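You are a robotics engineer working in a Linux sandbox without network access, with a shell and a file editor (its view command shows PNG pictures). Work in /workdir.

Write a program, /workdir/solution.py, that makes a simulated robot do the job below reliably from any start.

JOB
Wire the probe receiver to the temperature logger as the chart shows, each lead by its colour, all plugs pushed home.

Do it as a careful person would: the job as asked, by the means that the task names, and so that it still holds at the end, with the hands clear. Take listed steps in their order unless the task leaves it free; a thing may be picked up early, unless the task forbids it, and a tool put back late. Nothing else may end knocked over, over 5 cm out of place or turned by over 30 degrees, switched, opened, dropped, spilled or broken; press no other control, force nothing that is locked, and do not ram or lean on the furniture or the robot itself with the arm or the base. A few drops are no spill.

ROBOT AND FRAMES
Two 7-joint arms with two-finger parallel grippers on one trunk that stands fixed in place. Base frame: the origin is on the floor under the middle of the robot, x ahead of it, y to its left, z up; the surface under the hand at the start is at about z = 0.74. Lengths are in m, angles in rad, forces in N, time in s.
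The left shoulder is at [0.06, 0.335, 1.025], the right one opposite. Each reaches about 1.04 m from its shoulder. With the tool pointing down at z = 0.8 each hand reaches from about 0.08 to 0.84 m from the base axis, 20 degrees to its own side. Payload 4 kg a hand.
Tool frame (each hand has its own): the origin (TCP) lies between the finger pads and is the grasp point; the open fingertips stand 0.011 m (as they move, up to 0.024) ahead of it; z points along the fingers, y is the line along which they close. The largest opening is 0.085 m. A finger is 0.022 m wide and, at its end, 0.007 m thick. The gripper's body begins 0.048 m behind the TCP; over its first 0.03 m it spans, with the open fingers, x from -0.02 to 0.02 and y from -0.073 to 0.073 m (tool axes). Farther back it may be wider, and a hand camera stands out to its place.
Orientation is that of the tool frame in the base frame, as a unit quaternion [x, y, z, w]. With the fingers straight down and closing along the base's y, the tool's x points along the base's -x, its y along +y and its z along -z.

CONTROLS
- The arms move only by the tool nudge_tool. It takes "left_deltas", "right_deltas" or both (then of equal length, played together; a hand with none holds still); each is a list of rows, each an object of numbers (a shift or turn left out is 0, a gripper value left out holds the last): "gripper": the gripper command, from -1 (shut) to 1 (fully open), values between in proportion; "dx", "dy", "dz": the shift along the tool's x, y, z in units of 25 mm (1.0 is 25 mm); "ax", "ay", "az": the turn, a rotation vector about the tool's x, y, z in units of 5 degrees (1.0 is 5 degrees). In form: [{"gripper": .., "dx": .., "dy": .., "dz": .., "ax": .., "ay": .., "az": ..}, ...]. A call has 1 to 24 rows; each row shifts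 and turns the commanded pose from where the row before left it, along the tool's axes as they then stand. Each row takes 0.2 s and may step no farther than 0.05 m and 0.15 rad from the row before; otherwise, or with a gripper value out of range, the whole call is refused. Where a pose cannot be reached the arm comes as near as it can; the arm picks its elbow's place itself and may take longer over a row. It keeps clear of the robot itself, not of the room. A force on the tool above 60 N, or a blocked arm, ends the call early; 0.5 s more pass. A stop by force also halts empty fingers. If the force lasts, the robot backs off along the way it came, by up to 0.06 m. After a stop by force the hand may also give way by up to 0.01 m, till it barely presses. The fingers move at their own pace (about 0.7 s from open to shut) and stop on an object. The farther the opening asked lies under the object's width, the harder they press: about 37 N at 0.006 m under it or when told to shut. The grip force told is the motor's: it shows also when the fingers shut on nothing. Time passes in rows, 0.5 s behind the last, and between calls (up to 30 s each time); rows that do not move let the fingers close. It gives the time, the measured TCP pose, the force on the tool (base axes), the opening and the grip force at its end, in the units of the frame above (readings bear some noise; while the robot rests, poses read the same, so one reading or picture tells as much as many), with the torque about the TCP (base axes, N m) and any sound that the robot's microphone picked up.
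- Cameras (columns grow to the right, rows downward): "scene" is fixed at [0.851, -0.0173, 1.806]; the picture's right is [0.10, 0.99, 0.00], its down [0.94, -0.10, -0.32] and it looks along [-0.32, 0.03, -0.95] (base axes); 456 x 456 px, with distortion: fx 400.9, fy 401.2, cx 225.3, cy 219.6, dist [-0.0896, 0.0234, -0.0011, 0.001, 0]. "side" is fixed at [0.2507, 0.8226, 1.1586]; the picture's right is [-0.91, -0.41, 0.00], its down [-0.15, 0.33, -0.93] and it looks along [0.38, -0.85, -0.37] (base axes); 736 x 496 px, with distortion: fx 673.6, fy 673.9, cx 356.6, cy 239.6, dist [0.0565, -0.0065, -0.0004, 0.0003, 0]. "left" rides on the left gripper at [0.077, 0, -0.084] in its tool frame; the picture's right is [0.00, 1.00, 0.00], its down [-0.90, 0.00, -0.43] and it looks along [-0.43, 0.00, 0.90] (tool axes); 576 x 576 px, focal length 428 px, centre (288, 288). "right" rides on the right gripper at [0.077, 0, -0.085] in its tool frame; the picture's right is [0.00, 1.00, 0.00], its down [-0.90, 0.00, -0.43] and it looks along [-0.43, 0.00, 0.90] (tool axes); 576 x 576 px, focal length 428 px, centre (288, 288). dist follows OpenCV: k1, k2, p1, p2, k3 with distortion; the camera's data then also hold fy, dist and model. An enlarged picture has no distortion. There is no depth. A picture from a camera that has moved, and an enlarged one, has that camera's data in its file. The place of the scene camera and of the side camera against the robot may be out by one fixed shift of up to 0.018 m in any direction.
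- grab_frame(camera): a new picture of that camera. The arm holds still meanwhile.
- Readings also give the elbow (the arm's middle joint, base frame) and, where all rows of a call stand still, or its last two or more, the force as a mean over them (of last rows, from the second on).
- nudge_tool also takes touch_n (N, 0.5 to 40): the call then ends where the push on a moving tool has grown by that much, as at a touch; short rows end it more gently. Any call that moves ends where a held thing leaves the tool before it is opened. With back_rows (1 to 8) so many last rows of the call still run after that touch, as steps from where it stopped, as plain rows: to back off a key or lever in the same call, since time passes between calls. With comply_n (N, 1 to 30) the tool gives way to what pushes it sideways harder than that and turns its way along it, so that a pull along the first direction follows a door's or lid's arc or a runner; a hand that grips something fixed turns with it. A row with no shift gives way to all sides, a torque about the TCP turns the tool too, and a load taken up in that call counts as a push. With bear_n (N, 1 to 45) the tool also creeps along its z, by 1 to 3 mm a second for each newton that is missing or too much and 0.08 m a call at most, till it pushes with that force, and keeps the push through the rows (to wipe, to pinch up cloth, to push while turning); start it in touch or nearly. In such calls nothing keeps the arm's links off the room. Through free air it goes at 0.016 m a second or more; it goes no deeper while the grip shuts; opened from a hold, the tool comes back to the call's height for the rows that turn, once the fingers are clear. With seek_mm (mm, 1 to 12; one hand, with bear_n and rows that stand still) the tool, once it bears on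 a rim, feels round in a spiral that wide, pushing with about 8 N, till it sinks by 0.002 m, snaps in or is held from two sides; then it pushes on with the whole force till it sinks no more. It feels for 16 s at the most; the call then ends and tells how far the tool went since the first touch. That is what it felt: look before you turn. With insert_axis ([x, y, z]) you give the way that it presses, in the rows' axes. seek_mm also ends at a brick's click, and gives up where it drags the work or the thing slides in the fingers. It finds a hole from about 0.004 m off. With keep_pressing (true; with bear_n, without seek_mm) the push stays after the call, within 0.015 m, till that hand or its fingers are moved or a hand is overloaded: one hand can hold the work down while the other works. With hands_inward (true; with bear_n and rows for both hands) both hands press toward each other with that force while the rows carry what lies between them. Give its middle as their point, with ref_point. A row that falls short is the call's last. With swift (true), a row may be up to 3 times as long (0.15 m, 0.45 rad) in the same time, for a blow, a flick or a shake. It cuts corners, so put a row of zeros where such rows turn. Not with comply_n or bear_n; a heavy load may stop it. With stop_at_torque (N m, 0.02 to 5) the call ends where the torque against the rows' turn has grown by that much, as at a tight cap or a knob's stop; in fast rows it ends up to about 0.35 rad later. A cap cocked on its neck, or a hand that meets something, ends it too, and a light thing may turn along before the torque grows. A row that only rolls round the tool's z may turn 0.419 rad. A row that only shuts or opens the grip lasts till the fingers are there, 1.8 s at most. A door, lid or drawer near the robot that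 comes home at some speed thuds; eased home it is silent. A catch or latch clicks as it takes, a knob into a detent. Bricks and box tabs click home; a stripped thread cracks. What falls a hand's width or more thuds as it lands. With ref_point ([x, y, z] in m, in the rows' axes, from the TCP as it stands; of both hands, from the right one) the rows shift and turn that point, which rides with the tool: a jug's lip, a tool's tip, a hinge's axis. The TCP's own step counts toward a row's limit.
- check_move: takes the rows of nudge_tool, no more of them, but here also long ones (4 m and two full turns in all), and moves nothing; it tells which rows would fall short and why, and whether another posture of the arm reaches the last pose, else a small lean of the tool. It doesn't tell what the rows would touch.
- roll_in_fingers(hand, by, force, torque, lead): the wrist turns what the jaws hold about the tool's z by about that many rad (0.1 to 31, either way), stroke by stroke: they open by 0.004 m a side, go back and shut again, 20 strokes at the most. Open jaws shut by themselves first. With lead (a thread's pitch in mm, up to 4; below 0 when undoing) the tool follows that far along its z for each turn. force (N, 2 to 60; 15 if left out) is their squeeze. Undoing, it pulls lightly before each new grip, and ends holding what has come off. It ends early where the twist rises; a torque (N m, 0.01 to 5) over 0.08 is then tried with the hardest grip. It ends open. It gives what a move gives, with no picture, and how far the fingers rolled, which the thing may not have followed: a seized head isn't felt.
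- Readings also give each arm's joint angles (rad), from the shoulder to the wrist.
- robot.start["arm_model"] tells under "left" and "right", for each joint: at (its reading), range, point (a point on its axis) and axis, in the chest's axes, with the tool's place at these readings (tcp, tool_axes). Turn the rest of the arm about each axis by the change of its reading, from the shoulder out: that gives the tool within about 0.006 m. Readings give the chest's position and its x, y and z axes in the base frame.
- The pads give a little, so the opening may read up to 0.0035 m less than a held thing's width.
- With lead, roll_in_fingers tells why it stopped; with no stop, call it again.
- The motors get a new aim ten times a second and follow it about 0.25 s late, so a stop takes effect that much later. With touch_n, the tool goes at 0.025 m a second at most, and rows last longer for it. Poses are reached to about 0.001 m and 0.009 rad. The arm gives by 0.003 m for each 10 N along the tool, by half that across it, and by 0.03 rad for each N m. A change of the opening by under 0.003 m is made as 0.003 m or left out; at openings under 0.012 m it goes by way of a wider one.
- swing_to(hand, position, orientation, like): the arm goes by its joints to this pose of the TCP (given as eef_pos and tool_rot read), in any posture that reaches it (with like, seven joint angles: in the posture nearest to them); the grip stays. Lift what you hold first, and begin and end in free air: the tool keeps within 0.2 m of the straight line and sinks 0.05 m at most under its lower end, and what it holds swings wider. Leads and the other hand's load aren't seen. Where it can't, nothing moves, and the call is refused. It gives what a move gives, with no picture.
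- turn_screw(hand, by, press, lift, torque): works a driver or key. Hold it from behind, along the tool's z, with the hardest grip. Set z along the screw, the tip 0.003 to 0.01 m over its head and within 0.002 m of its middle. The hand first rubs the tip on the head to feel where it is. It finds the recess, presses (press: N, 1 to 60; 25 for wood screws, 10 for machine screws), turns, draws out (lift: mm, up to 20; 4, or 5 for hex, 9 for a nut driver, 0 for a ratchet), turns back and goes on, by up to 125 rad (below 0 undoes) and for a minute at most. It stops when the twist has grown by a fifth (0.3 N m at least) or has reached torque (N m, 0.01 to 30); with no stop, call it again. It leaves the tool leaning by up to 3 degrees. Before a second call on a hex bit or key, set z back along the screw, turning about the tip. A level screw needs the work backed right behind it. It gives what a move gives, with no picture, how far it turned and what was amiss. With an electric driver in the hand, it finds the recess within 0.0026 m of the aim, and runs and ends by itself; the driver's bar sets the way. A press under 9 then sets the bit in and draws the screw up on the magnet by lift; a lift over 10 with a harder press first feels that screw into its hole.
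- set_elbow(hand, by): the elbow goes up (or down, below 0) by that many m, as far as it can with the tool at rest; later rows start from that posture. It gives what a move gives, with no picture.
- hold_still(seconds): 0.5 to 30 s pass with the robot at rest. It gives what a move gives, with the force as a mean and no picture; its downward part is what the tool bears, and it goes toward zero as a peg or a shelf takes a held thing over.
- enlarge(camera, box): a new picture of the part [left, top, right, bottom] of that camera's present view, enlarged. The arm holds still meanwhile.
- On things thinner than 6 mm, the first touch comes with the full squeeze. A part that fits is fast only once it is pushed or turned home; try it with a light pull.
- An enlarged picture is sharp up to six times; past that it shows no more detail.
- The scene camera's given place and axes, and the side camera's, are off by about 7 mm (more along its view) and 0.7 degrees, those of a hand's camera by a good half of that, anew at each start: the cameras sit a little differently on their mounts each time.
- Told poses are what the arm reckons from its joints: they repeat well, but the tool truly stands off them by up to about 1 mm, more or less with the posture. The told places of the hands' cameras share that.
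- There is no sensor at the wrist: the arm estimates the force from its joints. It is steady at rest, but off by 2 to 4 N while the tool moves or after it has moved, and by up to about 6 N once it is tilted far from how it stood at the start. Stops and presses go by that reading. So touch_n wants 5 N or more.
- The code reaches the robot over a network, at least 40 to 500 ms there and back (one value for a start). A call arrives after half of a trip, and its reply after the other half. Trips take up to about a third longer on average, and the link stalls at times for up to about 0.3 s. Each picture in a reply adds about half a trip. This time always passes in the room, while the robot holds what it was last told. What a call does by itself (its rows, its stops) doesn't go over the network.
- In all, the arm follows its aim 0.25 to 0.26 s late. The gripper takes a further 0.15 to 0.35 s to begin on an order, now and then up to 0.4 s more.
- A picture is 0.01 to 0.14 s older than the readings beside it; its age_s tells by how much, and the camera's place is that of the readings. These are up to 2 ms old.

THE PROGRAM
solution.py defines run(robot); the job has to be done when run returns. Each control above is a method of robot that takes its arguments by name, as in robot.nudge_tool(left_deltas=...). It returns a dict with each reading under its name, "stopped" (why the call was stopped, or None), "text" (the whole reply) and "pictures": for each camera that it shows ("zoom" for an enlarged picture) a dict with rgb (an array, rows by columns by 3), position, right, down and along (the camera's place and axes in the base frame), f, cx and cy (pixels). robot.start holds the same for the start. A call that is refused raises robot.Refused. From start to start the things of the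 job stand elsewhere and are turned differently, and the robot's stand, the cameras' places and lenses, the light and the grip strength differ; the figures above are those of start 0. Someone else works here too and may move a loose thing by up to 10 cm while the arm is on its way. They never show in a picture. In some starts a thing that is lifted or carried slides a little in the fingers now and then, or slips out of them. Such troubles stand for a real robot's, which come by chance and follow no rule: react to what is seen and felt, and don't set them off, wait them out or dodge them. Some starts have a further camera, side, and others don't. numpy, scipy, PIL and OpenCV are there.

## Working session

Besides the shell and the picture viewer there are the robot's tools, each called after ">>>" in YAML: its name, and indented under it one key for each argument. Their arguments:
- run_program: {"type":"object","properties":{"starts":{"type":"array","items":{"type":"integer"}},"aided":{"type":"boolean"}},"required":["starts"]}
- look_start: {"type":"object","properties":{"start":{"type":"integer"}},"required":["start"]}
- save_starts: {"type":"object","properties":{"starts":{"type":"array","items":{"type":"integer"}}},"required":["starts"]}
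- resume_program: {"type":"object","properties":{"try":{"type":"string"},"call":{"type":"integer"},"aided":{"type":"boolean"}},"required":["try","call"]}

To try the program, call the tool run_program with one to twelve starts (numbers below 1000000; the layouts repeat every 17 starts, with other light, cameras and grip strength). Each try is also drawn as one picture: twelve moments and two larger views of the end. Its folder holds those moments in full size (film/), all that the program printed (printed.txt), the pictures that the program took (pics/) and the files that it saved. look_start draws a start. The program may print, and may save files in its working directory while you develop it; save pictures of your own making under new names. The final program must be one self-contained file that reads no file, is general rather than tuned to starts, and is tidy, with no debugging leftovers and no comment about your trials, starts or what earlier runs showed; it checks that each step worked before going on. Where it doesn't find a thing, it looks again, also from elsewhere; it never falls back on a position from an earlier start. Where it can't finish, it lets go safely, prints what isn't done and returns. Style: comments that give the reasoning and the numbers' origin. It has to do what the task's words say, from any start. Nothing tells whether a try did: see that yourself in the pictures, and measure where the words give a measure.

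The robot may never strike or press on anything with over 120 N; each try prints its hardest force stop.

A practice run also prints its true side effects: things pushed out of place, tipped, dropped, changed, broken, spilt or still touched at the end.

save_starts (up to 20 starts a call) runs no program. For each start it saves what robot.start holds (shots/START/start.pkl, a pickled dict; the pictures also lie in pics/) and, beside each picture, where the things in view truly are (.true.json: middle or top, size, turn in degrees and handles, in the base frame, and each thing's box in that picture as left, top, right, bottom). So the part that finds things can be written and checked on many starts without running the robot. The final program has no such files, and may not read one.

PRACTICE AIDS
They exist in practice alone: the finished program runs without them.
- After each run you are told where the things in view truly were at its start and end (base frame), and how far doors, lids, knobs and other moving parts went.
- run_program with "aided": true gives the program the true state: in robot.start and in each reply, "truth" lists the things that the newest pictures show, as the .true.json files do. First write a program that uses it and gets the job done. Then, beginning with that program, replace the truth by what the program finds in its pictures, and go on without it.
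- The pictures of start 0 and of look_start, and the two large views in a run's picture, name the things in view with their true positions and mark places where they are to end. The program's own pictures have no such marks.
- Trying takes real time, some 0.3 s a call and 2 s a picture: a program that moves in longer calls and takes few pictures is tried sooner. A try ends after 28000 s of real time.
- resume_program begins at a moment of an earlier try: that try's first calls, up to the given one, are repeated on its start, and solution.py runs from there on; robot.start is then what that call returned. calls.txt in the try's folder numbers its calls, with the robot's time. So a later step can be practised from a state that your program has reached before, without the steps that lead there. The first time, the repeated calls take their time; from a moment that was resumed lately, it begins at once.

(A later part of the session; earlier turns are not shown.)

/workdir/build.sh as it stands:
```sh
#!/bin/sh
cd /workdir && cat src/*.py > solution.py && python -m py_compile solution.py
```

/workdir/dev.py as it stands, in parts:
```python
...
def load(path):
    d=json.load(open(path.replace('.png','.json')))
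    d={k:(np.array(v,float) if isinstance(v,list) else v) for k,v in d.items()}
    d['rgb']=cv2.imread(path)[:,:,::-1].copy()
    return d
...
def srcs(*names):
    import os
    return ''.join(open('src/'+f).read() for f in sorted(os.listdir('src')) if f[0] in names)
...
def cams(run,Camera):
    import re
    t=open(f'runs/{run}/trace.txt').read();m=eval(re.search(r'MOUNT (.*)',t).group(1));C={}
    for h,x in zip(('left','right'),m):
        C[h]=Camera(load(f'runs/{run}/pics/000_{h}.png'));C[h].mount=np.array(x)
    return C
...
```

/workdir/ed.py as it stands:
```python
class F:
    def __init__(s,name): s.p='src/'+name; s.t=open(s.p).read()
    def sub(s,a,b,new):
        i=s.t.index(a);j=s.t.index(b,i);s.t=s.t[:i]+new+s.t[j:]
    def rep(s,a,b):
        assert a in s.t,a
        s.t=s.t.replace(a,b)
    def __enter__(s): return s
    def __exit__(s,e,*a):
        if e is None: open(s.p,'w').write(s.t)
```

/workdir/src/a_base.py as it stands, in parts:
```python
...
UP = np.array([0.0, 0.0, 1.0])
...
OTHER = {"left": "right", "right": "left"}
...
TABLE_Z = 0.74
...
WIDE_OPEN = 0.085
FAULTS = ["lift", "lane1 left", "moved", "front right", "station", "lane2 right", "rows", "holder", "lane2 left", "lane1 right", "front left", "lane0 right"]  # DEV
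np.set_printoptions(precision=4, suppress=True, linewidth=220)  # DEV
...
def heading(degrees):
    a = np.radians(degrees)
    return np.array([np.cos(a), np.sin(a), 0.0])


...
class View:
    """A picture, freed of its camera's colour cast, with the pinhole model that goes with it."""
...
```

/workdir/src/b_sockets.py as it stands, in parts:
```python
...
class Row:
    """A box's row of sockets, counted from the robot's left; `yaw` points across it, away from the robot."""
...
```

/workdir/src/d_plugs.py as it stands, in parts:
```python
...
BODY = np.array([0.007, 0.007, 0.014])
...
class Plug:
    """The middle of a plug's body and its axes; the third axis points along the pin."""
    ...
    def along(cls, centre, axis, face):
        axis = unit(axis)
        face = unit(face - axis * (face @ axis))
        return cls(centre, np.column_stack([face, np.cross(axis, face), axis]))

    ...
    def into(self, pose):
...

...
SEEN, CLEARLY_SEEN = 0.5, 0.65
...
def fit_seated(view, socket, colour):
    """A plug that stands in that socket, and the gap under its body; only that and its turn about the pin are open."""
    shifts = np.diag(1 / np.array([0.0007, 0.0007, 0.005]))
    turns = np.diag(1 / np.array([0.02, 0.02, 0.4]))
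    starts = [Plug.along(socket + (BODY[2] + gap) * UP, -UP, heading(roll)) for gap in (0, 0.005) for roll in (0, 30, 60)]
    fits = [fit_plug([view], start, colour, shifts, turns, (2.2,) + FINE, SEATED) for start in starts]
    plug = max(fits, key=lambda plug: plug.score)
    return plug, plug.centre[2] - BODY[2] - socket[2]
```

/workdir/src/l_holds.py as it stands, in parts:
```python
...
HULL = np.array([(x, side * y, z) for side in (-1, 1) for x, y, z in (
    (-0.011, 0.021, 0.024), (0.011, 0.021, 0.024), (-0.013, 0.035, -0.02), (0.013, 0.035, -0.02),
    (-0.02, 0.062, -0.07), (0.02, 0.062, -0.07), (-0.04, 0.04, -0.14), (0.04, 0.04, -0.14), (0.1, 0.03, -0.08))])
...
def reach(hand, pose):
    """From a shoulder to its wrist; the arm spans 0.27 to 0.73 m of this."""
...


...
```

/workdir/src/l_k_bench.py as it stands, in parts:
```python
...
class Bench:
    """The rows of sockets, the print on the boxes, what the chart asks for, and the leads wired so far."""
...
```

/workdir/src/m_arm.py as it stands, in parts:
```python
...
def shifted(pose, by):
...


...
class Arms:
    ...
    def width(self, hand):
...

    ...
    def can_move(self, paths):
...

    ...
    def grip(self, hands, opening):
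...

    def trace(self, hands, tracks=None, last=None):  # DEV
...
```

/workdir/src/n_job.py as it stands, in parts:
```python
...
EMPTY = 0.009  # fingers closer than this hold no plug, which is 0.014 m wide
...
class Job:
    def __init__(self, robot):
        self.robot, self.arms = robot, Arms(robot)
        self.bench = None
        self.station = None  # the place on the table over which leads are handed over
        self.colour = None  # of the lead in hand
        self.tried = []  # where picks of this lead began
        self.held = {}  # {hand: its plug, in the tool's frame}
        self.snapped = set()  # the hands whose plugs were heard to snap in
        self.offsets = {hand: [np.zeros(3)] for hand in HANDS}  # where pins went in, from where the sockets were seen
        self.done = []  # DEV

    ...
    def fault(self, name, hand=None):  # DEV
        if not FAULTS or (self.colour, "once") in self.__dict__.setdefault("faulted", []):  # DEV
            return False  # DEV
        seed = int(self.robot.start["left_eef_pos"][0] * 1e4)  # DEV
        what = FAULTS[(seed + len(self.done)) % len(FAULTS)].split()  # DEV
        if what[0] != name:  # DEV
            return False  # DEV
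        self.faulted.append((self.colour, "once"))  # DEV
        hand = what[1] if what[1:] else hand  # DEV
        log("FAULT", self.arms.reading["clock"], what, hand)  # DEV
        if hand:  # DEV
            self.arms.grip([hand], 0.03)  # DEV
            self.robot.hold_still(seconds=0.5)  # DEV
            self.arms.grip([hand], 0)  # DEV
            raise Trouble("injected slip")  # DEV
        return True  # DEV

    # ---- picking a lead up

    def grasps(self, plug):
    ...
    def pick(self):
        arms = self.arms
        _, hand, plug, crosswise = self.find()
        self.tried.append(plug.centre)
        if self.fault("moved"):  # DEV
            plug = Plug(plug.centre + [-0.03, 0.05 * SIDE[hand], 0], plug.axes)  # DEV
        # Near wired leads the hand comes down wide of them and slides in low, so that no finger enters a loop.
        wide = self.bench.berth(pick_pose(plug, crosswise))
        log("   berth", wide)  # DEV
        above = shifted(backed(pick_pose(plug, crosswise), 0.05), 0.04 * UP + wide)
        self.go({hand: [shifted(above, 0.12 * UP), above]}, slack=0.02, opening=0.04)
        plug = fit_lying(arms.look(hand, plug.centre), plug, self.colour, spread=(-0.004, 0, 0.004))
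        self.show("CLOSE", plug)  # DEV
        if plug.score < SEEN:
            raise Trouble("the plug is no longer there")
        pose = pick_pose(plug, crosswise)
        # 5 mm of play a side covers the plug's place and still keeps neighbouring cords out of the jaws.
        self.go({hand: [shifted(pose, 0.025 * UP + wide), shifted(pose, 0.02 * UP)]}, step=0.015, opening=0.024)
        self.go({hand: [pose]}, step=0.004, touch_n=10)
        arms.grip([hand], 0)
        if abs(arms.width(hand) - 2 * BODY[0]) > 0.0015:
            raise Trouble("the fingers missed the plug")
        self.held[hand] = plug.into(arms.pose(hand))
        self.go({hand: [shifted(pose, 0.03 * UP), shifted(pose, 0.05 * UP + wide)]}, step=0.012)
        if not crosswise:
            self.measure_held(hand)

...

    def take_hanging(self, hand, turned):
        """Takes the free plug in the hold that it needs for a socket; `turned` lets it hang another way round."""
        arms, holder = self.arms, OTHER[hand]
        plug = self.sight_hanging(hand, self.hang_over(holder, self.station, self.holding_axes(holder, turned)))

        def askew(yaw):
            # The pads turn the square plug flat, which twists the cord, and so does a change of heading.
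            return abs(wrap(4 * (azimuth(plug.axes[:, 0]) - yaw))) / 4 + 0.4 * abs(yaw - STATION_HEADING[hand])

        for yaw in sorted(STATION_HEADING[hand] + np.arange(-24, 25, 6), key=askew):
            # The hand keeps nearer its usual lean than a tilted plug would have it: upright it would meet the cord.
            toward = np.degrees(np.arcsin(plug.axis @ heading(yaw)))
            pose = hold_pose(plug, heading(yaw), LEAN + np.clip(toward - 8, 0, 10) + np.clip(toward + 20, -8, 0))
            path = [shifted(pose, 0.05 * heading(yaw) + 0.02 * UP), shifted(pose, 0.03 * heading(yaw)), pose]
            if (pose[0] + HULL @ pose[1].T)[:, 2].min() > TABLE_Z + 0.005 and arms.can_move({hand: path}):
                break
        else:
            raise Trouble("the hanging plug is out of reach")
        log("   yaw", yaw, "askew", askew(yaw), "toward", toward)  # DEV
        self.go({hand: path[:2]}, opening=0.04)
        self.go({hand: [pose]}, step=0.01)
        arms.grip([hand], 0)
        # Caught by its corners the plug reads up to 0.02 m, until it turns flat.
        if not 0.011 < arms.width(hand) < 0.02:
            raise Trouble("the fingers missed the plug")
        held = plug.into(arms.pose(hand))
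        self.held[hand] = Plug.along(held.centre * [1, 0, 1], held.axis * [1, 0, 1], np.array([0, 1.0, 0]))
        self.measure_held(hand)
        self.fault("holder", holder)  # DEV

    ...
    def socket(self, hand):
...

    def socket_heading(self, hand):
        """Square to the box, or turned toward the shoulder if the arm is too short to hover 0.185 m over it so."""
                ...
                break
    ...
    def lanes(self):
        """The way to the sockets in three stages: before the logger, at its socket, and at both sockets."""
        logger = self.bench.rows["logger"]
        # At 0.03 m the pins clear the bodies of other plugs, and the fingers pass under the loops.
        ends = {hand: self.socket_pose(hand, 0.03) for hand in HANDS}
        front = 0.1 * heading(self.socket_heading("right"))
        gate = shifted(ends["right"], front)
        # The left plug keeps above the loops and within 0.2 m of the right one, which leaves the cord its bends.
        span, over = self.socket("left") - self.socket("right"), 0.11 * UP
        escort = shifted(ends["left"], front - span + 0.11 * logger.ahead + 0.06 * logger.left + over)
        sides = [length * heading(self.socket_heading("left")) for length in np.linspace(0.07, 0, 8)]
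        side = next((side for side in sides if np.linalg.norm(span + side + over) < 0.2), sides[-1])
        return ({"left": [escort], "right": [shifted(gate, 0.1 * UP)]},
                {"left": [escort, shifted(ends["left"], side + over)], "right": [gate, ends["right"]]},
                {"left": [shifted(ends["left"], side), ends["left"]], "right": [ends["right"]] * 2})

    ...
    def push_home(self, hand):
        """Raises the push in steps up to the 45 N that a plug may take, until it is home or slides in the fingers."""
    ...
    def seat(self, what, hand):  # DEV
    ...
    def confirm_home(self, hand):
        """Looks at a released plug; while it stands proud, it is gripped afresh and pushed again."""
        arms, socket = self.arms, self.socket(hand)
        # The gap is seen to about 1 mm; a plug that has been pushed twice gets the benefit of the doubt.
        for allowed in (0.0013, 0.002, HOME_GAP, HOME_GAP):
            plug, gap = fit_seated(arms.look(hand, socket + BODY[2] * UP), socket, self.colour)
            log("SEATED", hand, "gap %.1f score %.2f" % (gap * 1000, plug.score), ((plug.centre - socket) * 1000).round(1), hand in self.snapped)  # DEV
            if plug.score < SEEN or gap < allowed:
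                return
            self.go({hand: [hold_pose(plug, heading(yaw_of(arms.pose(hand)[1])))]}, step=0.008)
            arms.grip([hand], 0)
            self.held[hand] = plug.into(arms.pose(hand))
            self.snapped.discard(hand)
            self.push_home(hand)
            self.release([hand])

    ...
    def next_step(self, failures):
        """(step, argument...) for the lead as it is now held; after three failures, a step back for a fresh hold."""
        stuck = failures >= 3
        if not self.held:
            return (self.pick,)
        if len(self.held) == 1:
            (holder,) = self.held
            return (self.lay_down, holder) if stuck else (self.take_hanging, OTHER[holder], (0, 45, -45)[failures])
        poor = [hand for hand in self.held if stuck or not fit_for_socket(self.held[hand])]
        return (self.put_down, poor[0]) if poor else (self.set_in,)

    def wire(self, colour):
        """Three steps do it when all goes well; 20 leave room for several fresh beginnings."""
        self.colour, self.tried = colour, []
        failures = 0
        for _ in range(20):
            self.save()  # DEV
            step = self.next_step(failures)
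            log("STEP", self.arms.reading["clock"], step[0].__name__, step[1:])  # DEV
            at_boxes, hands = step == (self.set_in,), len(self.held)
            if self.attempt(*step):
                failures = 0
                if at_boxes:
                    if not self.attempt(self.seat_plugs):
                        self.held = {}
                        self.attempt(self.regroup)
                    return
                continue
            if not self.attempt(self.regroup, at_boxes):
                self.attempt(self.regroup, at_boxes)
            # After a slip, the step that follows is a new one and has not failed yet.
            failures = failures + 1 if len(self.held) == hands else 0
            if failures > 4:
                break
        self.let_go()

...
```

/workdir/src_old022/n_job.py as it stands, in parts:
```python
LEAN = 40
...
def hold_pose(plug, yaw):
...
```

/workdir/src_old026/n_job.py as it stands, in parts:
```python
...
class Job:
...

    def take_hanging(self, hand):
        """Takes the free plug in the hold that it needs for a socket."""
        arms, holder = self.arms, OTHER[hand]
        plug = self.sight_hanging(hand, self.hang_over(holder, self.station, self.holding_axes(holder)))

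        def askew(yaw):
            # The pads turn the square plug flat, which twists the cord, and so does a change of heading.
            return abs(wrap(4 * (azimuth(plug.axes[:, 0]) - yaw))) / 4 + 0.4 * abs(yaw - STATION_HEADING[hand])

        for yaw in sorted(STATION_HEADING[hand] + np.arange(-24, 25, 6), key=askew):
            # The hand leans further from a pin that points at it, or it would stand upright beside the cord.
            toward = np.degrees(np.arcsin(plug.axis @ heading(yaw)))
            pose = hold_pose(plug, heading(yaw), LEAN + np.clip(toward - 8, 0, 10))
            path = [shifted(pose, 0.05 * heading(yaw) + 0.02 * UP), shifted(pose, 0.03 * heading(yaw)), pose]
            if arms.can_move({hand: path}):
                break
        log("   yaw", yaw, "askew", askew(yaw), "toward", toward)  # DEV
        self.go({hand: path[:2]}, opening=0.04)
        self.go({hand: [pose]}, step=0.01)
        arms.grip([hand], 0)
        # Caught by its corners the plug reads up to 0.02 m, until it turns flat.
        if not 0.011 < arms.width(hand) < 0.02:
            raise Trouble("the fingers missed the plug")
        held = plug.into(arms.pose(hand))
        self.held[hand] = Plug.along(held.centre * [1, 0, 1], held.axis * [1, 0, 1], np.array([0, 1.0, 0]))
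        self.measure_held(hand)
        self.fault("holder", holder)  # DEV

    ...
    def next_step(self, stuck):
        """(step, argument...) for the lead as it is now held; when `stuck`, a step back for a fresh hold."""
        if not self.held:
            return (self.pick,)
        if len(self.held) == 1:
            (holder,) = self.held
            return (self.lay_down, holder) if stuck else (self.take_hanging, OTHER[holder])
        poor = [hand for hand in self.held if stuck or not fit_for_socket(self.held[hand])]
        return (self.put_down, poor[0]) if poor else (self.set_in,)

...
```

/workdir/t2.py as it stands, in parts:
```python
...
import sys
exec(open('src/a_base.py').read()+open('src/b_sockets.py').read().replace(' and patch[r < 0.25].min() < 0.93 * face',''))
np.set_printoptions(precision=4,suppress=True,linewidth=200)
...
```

View /workdir/v/a.png

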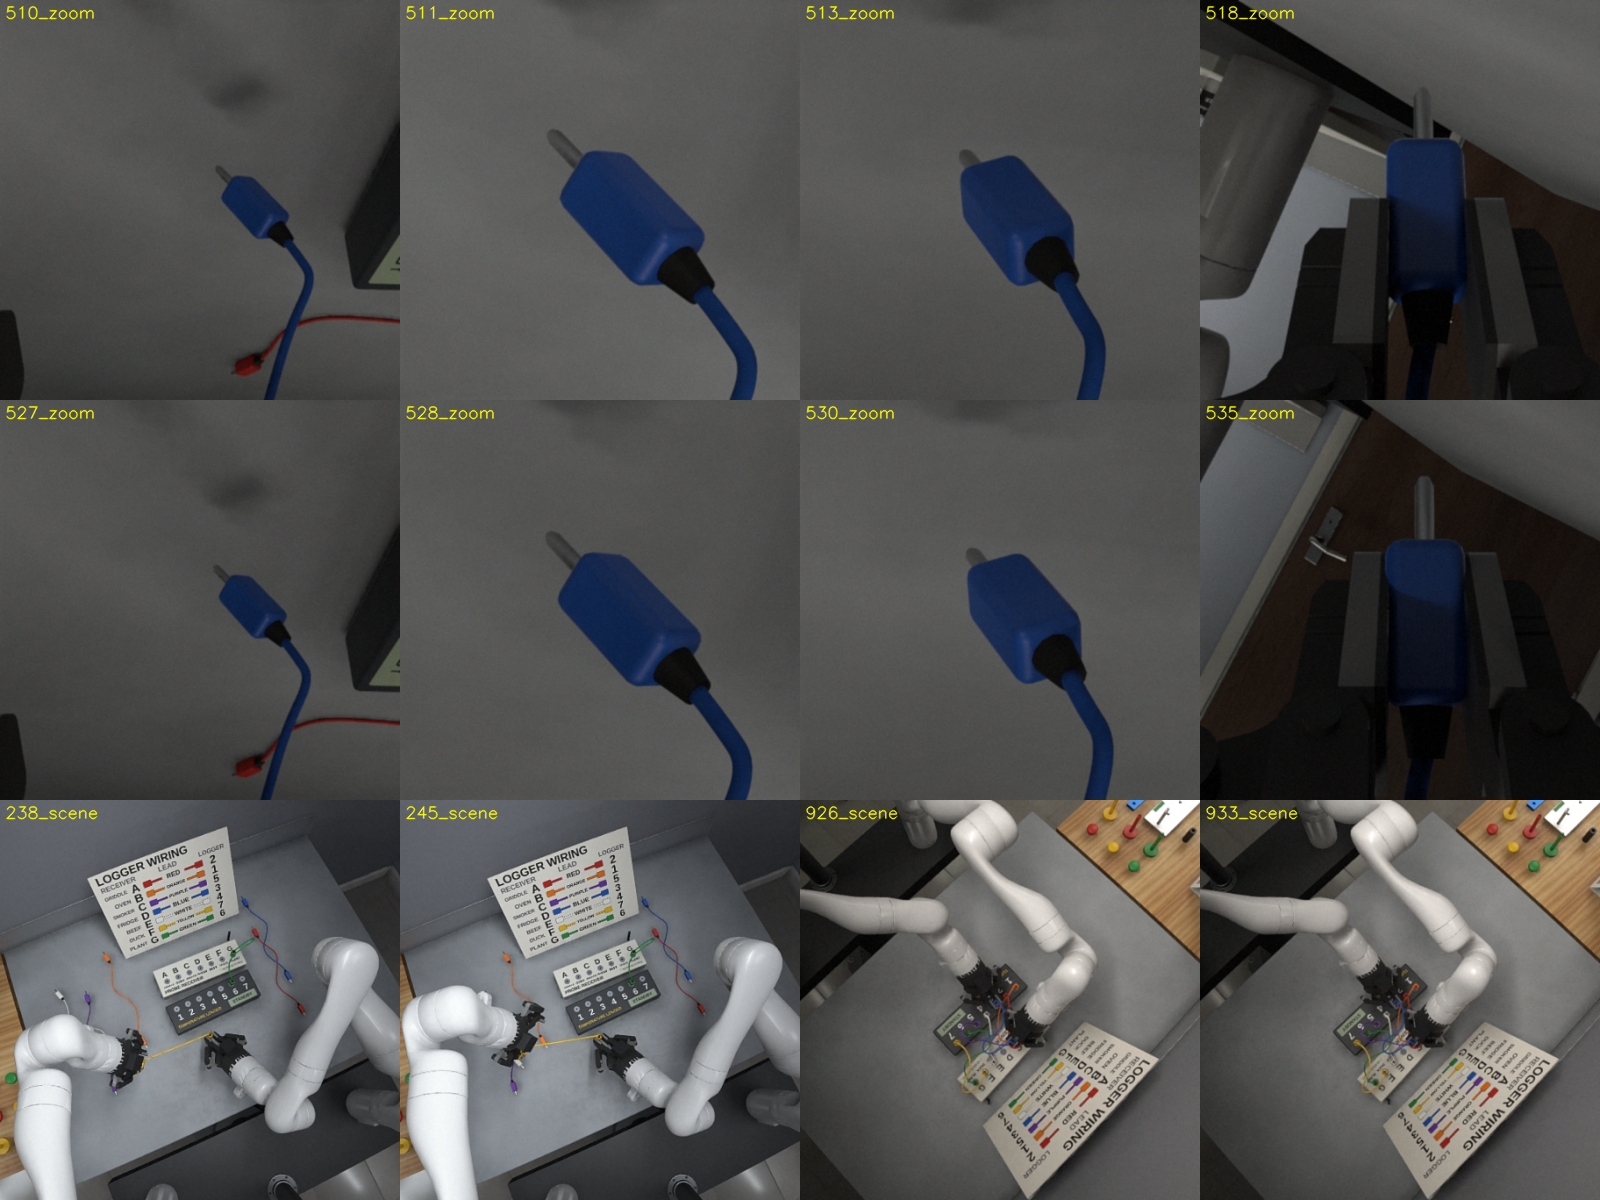

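```bash
cd /workdir && python - <<'P'
import re,glob,numpy as np,collections
for f in sorted(glob.glob('runs/025_*/trace.txt')):
    o=[];step='survey';col=''
    for l in open(f):
        p=l.split()
        if p[0]=='=====': col=p[1][0]
        if p[0]=='STEP': step=p[2]
        if p[0]=='RELAX': step='leave'
        m=re.match(r'   t (\S+) right \[([^\]]*)\].* q \[([^\]]*)\]',l)
        if m:
            q=np.array(m.group(3).split(),float)
            if q[3]>2.44 or q[2]<-1.2: o.append('%s:%s %s q4=%.2f q3=%.1f'%(col,step[:4],np.array(m.group(2).split(),float).round(2),q[3],q[2]))
    print(f.split('/')[1][9:],len(o),' ; '.join(o[:3]))
P
python - <<'P'
import pickle,glob
s=pickle.load(open(glob.glob('/workdir/shots/0/start.pkl')[0],'rb'))
for j in s['arm_model']['right']['joints'] if 'joints' in s['arm_model']['right'] else s['arm_model']['right']: print(j)
P
```

```text
0 0 
10 1 o:take [ 0.37 -0.    0.81] q4=2.47 q3=-0.3
103 1 y:take [ 0.37 -0.    0.81] q4=2.47 q3=-0.3
105 1 g:take [0.39 0.   0.81] q4=2.47 q3=-0.1
11 10 y:take [ 0.37 -0.    0.81] q4=2.50 q3=-1.3 ; y:put_ [ 0.41 -0.04  0.84] q4=2.26 q3=-1.3 ; y:take [0.36 0.01 0.97] q4=1.56 q3=-1.7
13 16 y:take [ 0.37 -0.01  0.81] q4=2.50 q3=-1.3 ; y:take [0.4  0.   0.81] q4=2.42 q3=-1.2 ; y:take [0.4  0.   0.81] q4=2.42 q3=-1.2
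14 1 w:take [ 0.4  -0.    0.81] q4=2.47 q3=-0.2
16 0 
4 0 
6 0 
8 1 p:take [ 0.36 -0.    0.81] q4=2.46 q3=-0.4
9 1 o:take [ 0.41 -0.    0.81] q4=2.47 q3=-0.5
at
range
point
axis
slides
tcp
tool_axes
```

```bash
cd /workdir && python - <<'P'
from ed import F
with F('d_plugs.py') as f:
    f.rep('''    starts = [Plug.along(socket + (BODY[2] + gap) * UP, -UP, heading(roll)) for gap in (0, 0.005) for roll in (0, 30, 60)]
''','''    starts = [Plug.along(socket + (BODY[2] + gap) * UP, -UP, heading(roll))
              for gap in (0, 0.004, 0.008, 0.012) for roll in (0, 30, 60)]
''')
with F('n_job.py') as f:
    f.rep('''        self.tried = []  # where picks of this lead began
''','''        self.tried = []  # where picks of this lead began
        self.takers = []  # the hands that have tried to take its hanging plug
''')
    f.rep('''    def take_hanging(self, hand, turned):
        """Takes the free plug in the hold that it needs for a socket; `turned` lets it hang another way round."""
        arms, holder = self.arms, OTHER[hand]
''','''    def take_hanging(self, hand):
        """Takes the free plug in the hold that it needs for a socket."""
        arms, holder = self.arms, OTHER[hand]
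        # At each new try the lead is turned, so that a kinked end shows another side.
        turned = (0, 45, -45)[self.takers.count(hand) % 3]
        self.takers.append(hand)
''')
    f.rep('''            if (pose[0] + HULL @ pose[1].T)[:, 2].min() > TABLE_Z + 0.005 and arms.can_move({hand: path}):
''','''            room = min((pose[0] + HULL @ pose[1].T)[:, 2].min() - TABLE_Z, *map(self.bench.room, path))
            log("   room %.3f" % room)  # DEV
            if room > 0.008 and arms.can_move({hand: path}):
''')
    f.rep("(self.take_hanging, OTHER[holder], (0, 45, -45)[failures])","(self.take_hanging, OTHER[holder])")
    f.rep("self.colour, self.tried = colour, []","self.colour, self.tried, self.takers = colour, [], []")
    f.rep('''        front = 0.1 * heading(self.socket_heading("right"))
''','''        # The right one starts 0.1 m before its socket, or as far as the folding of its elbow allows.
        fronts = [length * heading(self.socket_heading("right")) for length in np.linspace(0.1, 0, 6)]
        front = next((front for front in fronts if np.linalg.norm(reach("right", shifted(ends["right"], front))) > 0.26),
                     fronts[-1])
''')
    f.rep('''            if plug.score < SEEN or gap < allowed:
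                return
''','''            # Where cords hide the plug, the sound of its snap has to do.
            if gap < allowed if plug.score > SEEN else hand in self.snapped:
                return
''')
    f.rep('''            arms.grip([hand], 0)
            self.held[hand] = plug.into(arms.pose(hand))
            self.snapped.discard(hand)
            self.push_home(hand)
''','''            arms.grip([hand], 0)
            if arms.width(hand) > EMPTY:
                self.held[hand] = plug.into(arms.pose(hand))
                self.snapped.discard(hand)
                self.push_home(hand)
''')
P
cat > t21.py <<'P'
# room of past takes, and fit_seated on past pictures
from dev import *
import re,sys,os,pickle
exec(srcs('a','b','d','e','l'))
def log(*a): pass
LEANv=41
for run in sys.argv[1:]:
    C=cams(run,Camera)
    P=[f for f in sorted(glob.glob(f'runs/{run}/pics/*.png'),key=lambda f:int(os.path.basename(f).split('_')[0])) if not os.path.basename(f).startswith('000') and 'scene' not in f]
    rooms=[];seat=[]
    for l in open(f'runs/{run}/trace.txt'):
        p=l.split()
        if p[0]=='pic': n=int(p[1])
        if p[0]=='=====': col=p[1]
        if p[0]=='STATE':
            s=pickle.load(open(f'runs/{run}/state_{p[1]}.pkl','rb')); B=Bench({b:Row(*v) for b,v in s['rows'].items()},None,s['wiring'])
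        if p[0]=='HANG':
            c,a=[np.array(x.split(),float) for x in re.findall(r'\[([^\]]*)\]',l)[:2]]; plug=Plug.along(c,a,heading(0))
        if p[0]=='yaw':
            yaw,tw=float(p[1]),float(p[5])
            pose=hold_pose(plug,heading(yaw),LEAN+np.clip(tw-8,0,10)+np.clip(tw+20,-8,0))
            path=[shifted_(pose,0.05*heading(yaw)+0.02*UP),shifted_(pose,0.03*heading(yaw)),pose] if 0 else [(pose[0]+d,pose[1]) for d in (0.05*heading(yaw)+0.02*UP,0.03*heading(yaw),0*UP)]
            rooms.append((round(1000*min(map(B.room,path))),round(1000*((pose[0]+HULL@pose[1].T)[:,2].min()-TABLE_Z))))
        if p[0]=='SEATED':
            sock=B.socket(col,{'left':'receiver','right':'logger'}[p[1]])
            q,g=fit_seated(View(load(P[n-1]),C[p[1]]),sock,col)
            if abs(g*1000-float(p[3]))>1 or abs(q.score-float(p[5]))>0.15: seat.append((col,p[1],p[3],p[5],round(g*1000,1),round(q.score,2)))
    print(run,sorted(rooms)[:4],min(r[1] for r in rooms),seat)
P
python t21.py $(ls runs | grep -E '^02[57]')
```

```text
025_start0 [(12, 39), (21, 42), (25, 39), (25, 40)] 39 []
025_start10 [(8, 45), (23, 43), (30, 42), (48, 42)] 27 []
025_start103 [(24, 44), (25, 42), (39, 42), (43, 48)] 26 []
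025_start105 [(21, 44), (27, 46), (45, 52), (52, 33)] 25 []
025_start11 [(-3, 41), (-3, 44), (7, 43), (22, 41)] 41 []
025_start13 [(28, 42), (33, 41), (35, 45), (42, 44)] 35 []
025_start14 [(25, 40), (30, 43), (38, 43), (46, 42)] 40 []
025_start16 [(11, 43), (26, 47), (31, 41), (45, 47)] 16 []
025_start4 [(0, 33), (0, 39), (3, 43), (55, 43)] 33 []
025_start6 [(0, 41), (1, 41), (19, 44), (47, 42)] 40 []
025_start8 [(26, 40), (29, 42), (34, 36), (38, 43)] 36 []
025_start9 [(1, 42), (22, 43), (22, 45), (49, 26)] 14 []
027_start1 [(11, 18), (27, 43), (27, 46), (30, 63)] 18 [('white', 'left', '5.2', '0.46', np.float64(8.7), 0.9)]
027_start106 [(-3, 14), (-2, 11), (-1, 11), (-1, 11)] 9 [('blue', 'left', '2.3', '0.46', np.float64(14.1), 0.14)]
027_start12 [(27, 41), (29, 43), (31, 35), (32, 21)] 7 []
027_start15 [(19, 20), (28, 41), (40, 48), (44, 40)] 20 []
027_start2 [(28, 42), (29, 46), (35, 43), (37, 46)] 16 []
027_start3 [(24, 45), (32, 39), (46, 49), (49, 37)] 19 []
027_start5 [(2, 41), (3, 44), (9, 36), (11, 25)] 14 []
027_start7 [(9, 42), (24, 37), (26, 42), (29, 67)] 20 [('yellow', 'left', '4.2', '0.21', np.float64(7.1), 0.27)]
```

```bash
cd /workdir && python - <<'P'
from ed import F
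with F('n_job.py') as f:
    f.rep('''            # Where cords hide the plug, the sound of its snap has to do.
            if gap < allowed if plug.score > SEEN else hand in self.snapped:
                return
''','''            if plug.score < SEEN:
                # Where cords hide the plug, its snap has to tell; before that it stands 3 mm proud.
                gap = 0 if hand in self.snapped else 0.003
                plug = Plug.along(socket + (BODY[2] + gap) * UP, -UP, heading(0))
            if gap < allowed:
                return
''')
with F('a_base.py') as f:
    f.rep('''"front left", "lane0 right"]  # DEV''','''"front left", "lane0 right"][:0]  # DEV''')
P
./build.sh && grep -n "^FAULTS" solution.py | cut -c150-
```

```text
ne0 right"][:0]  # DEV
```

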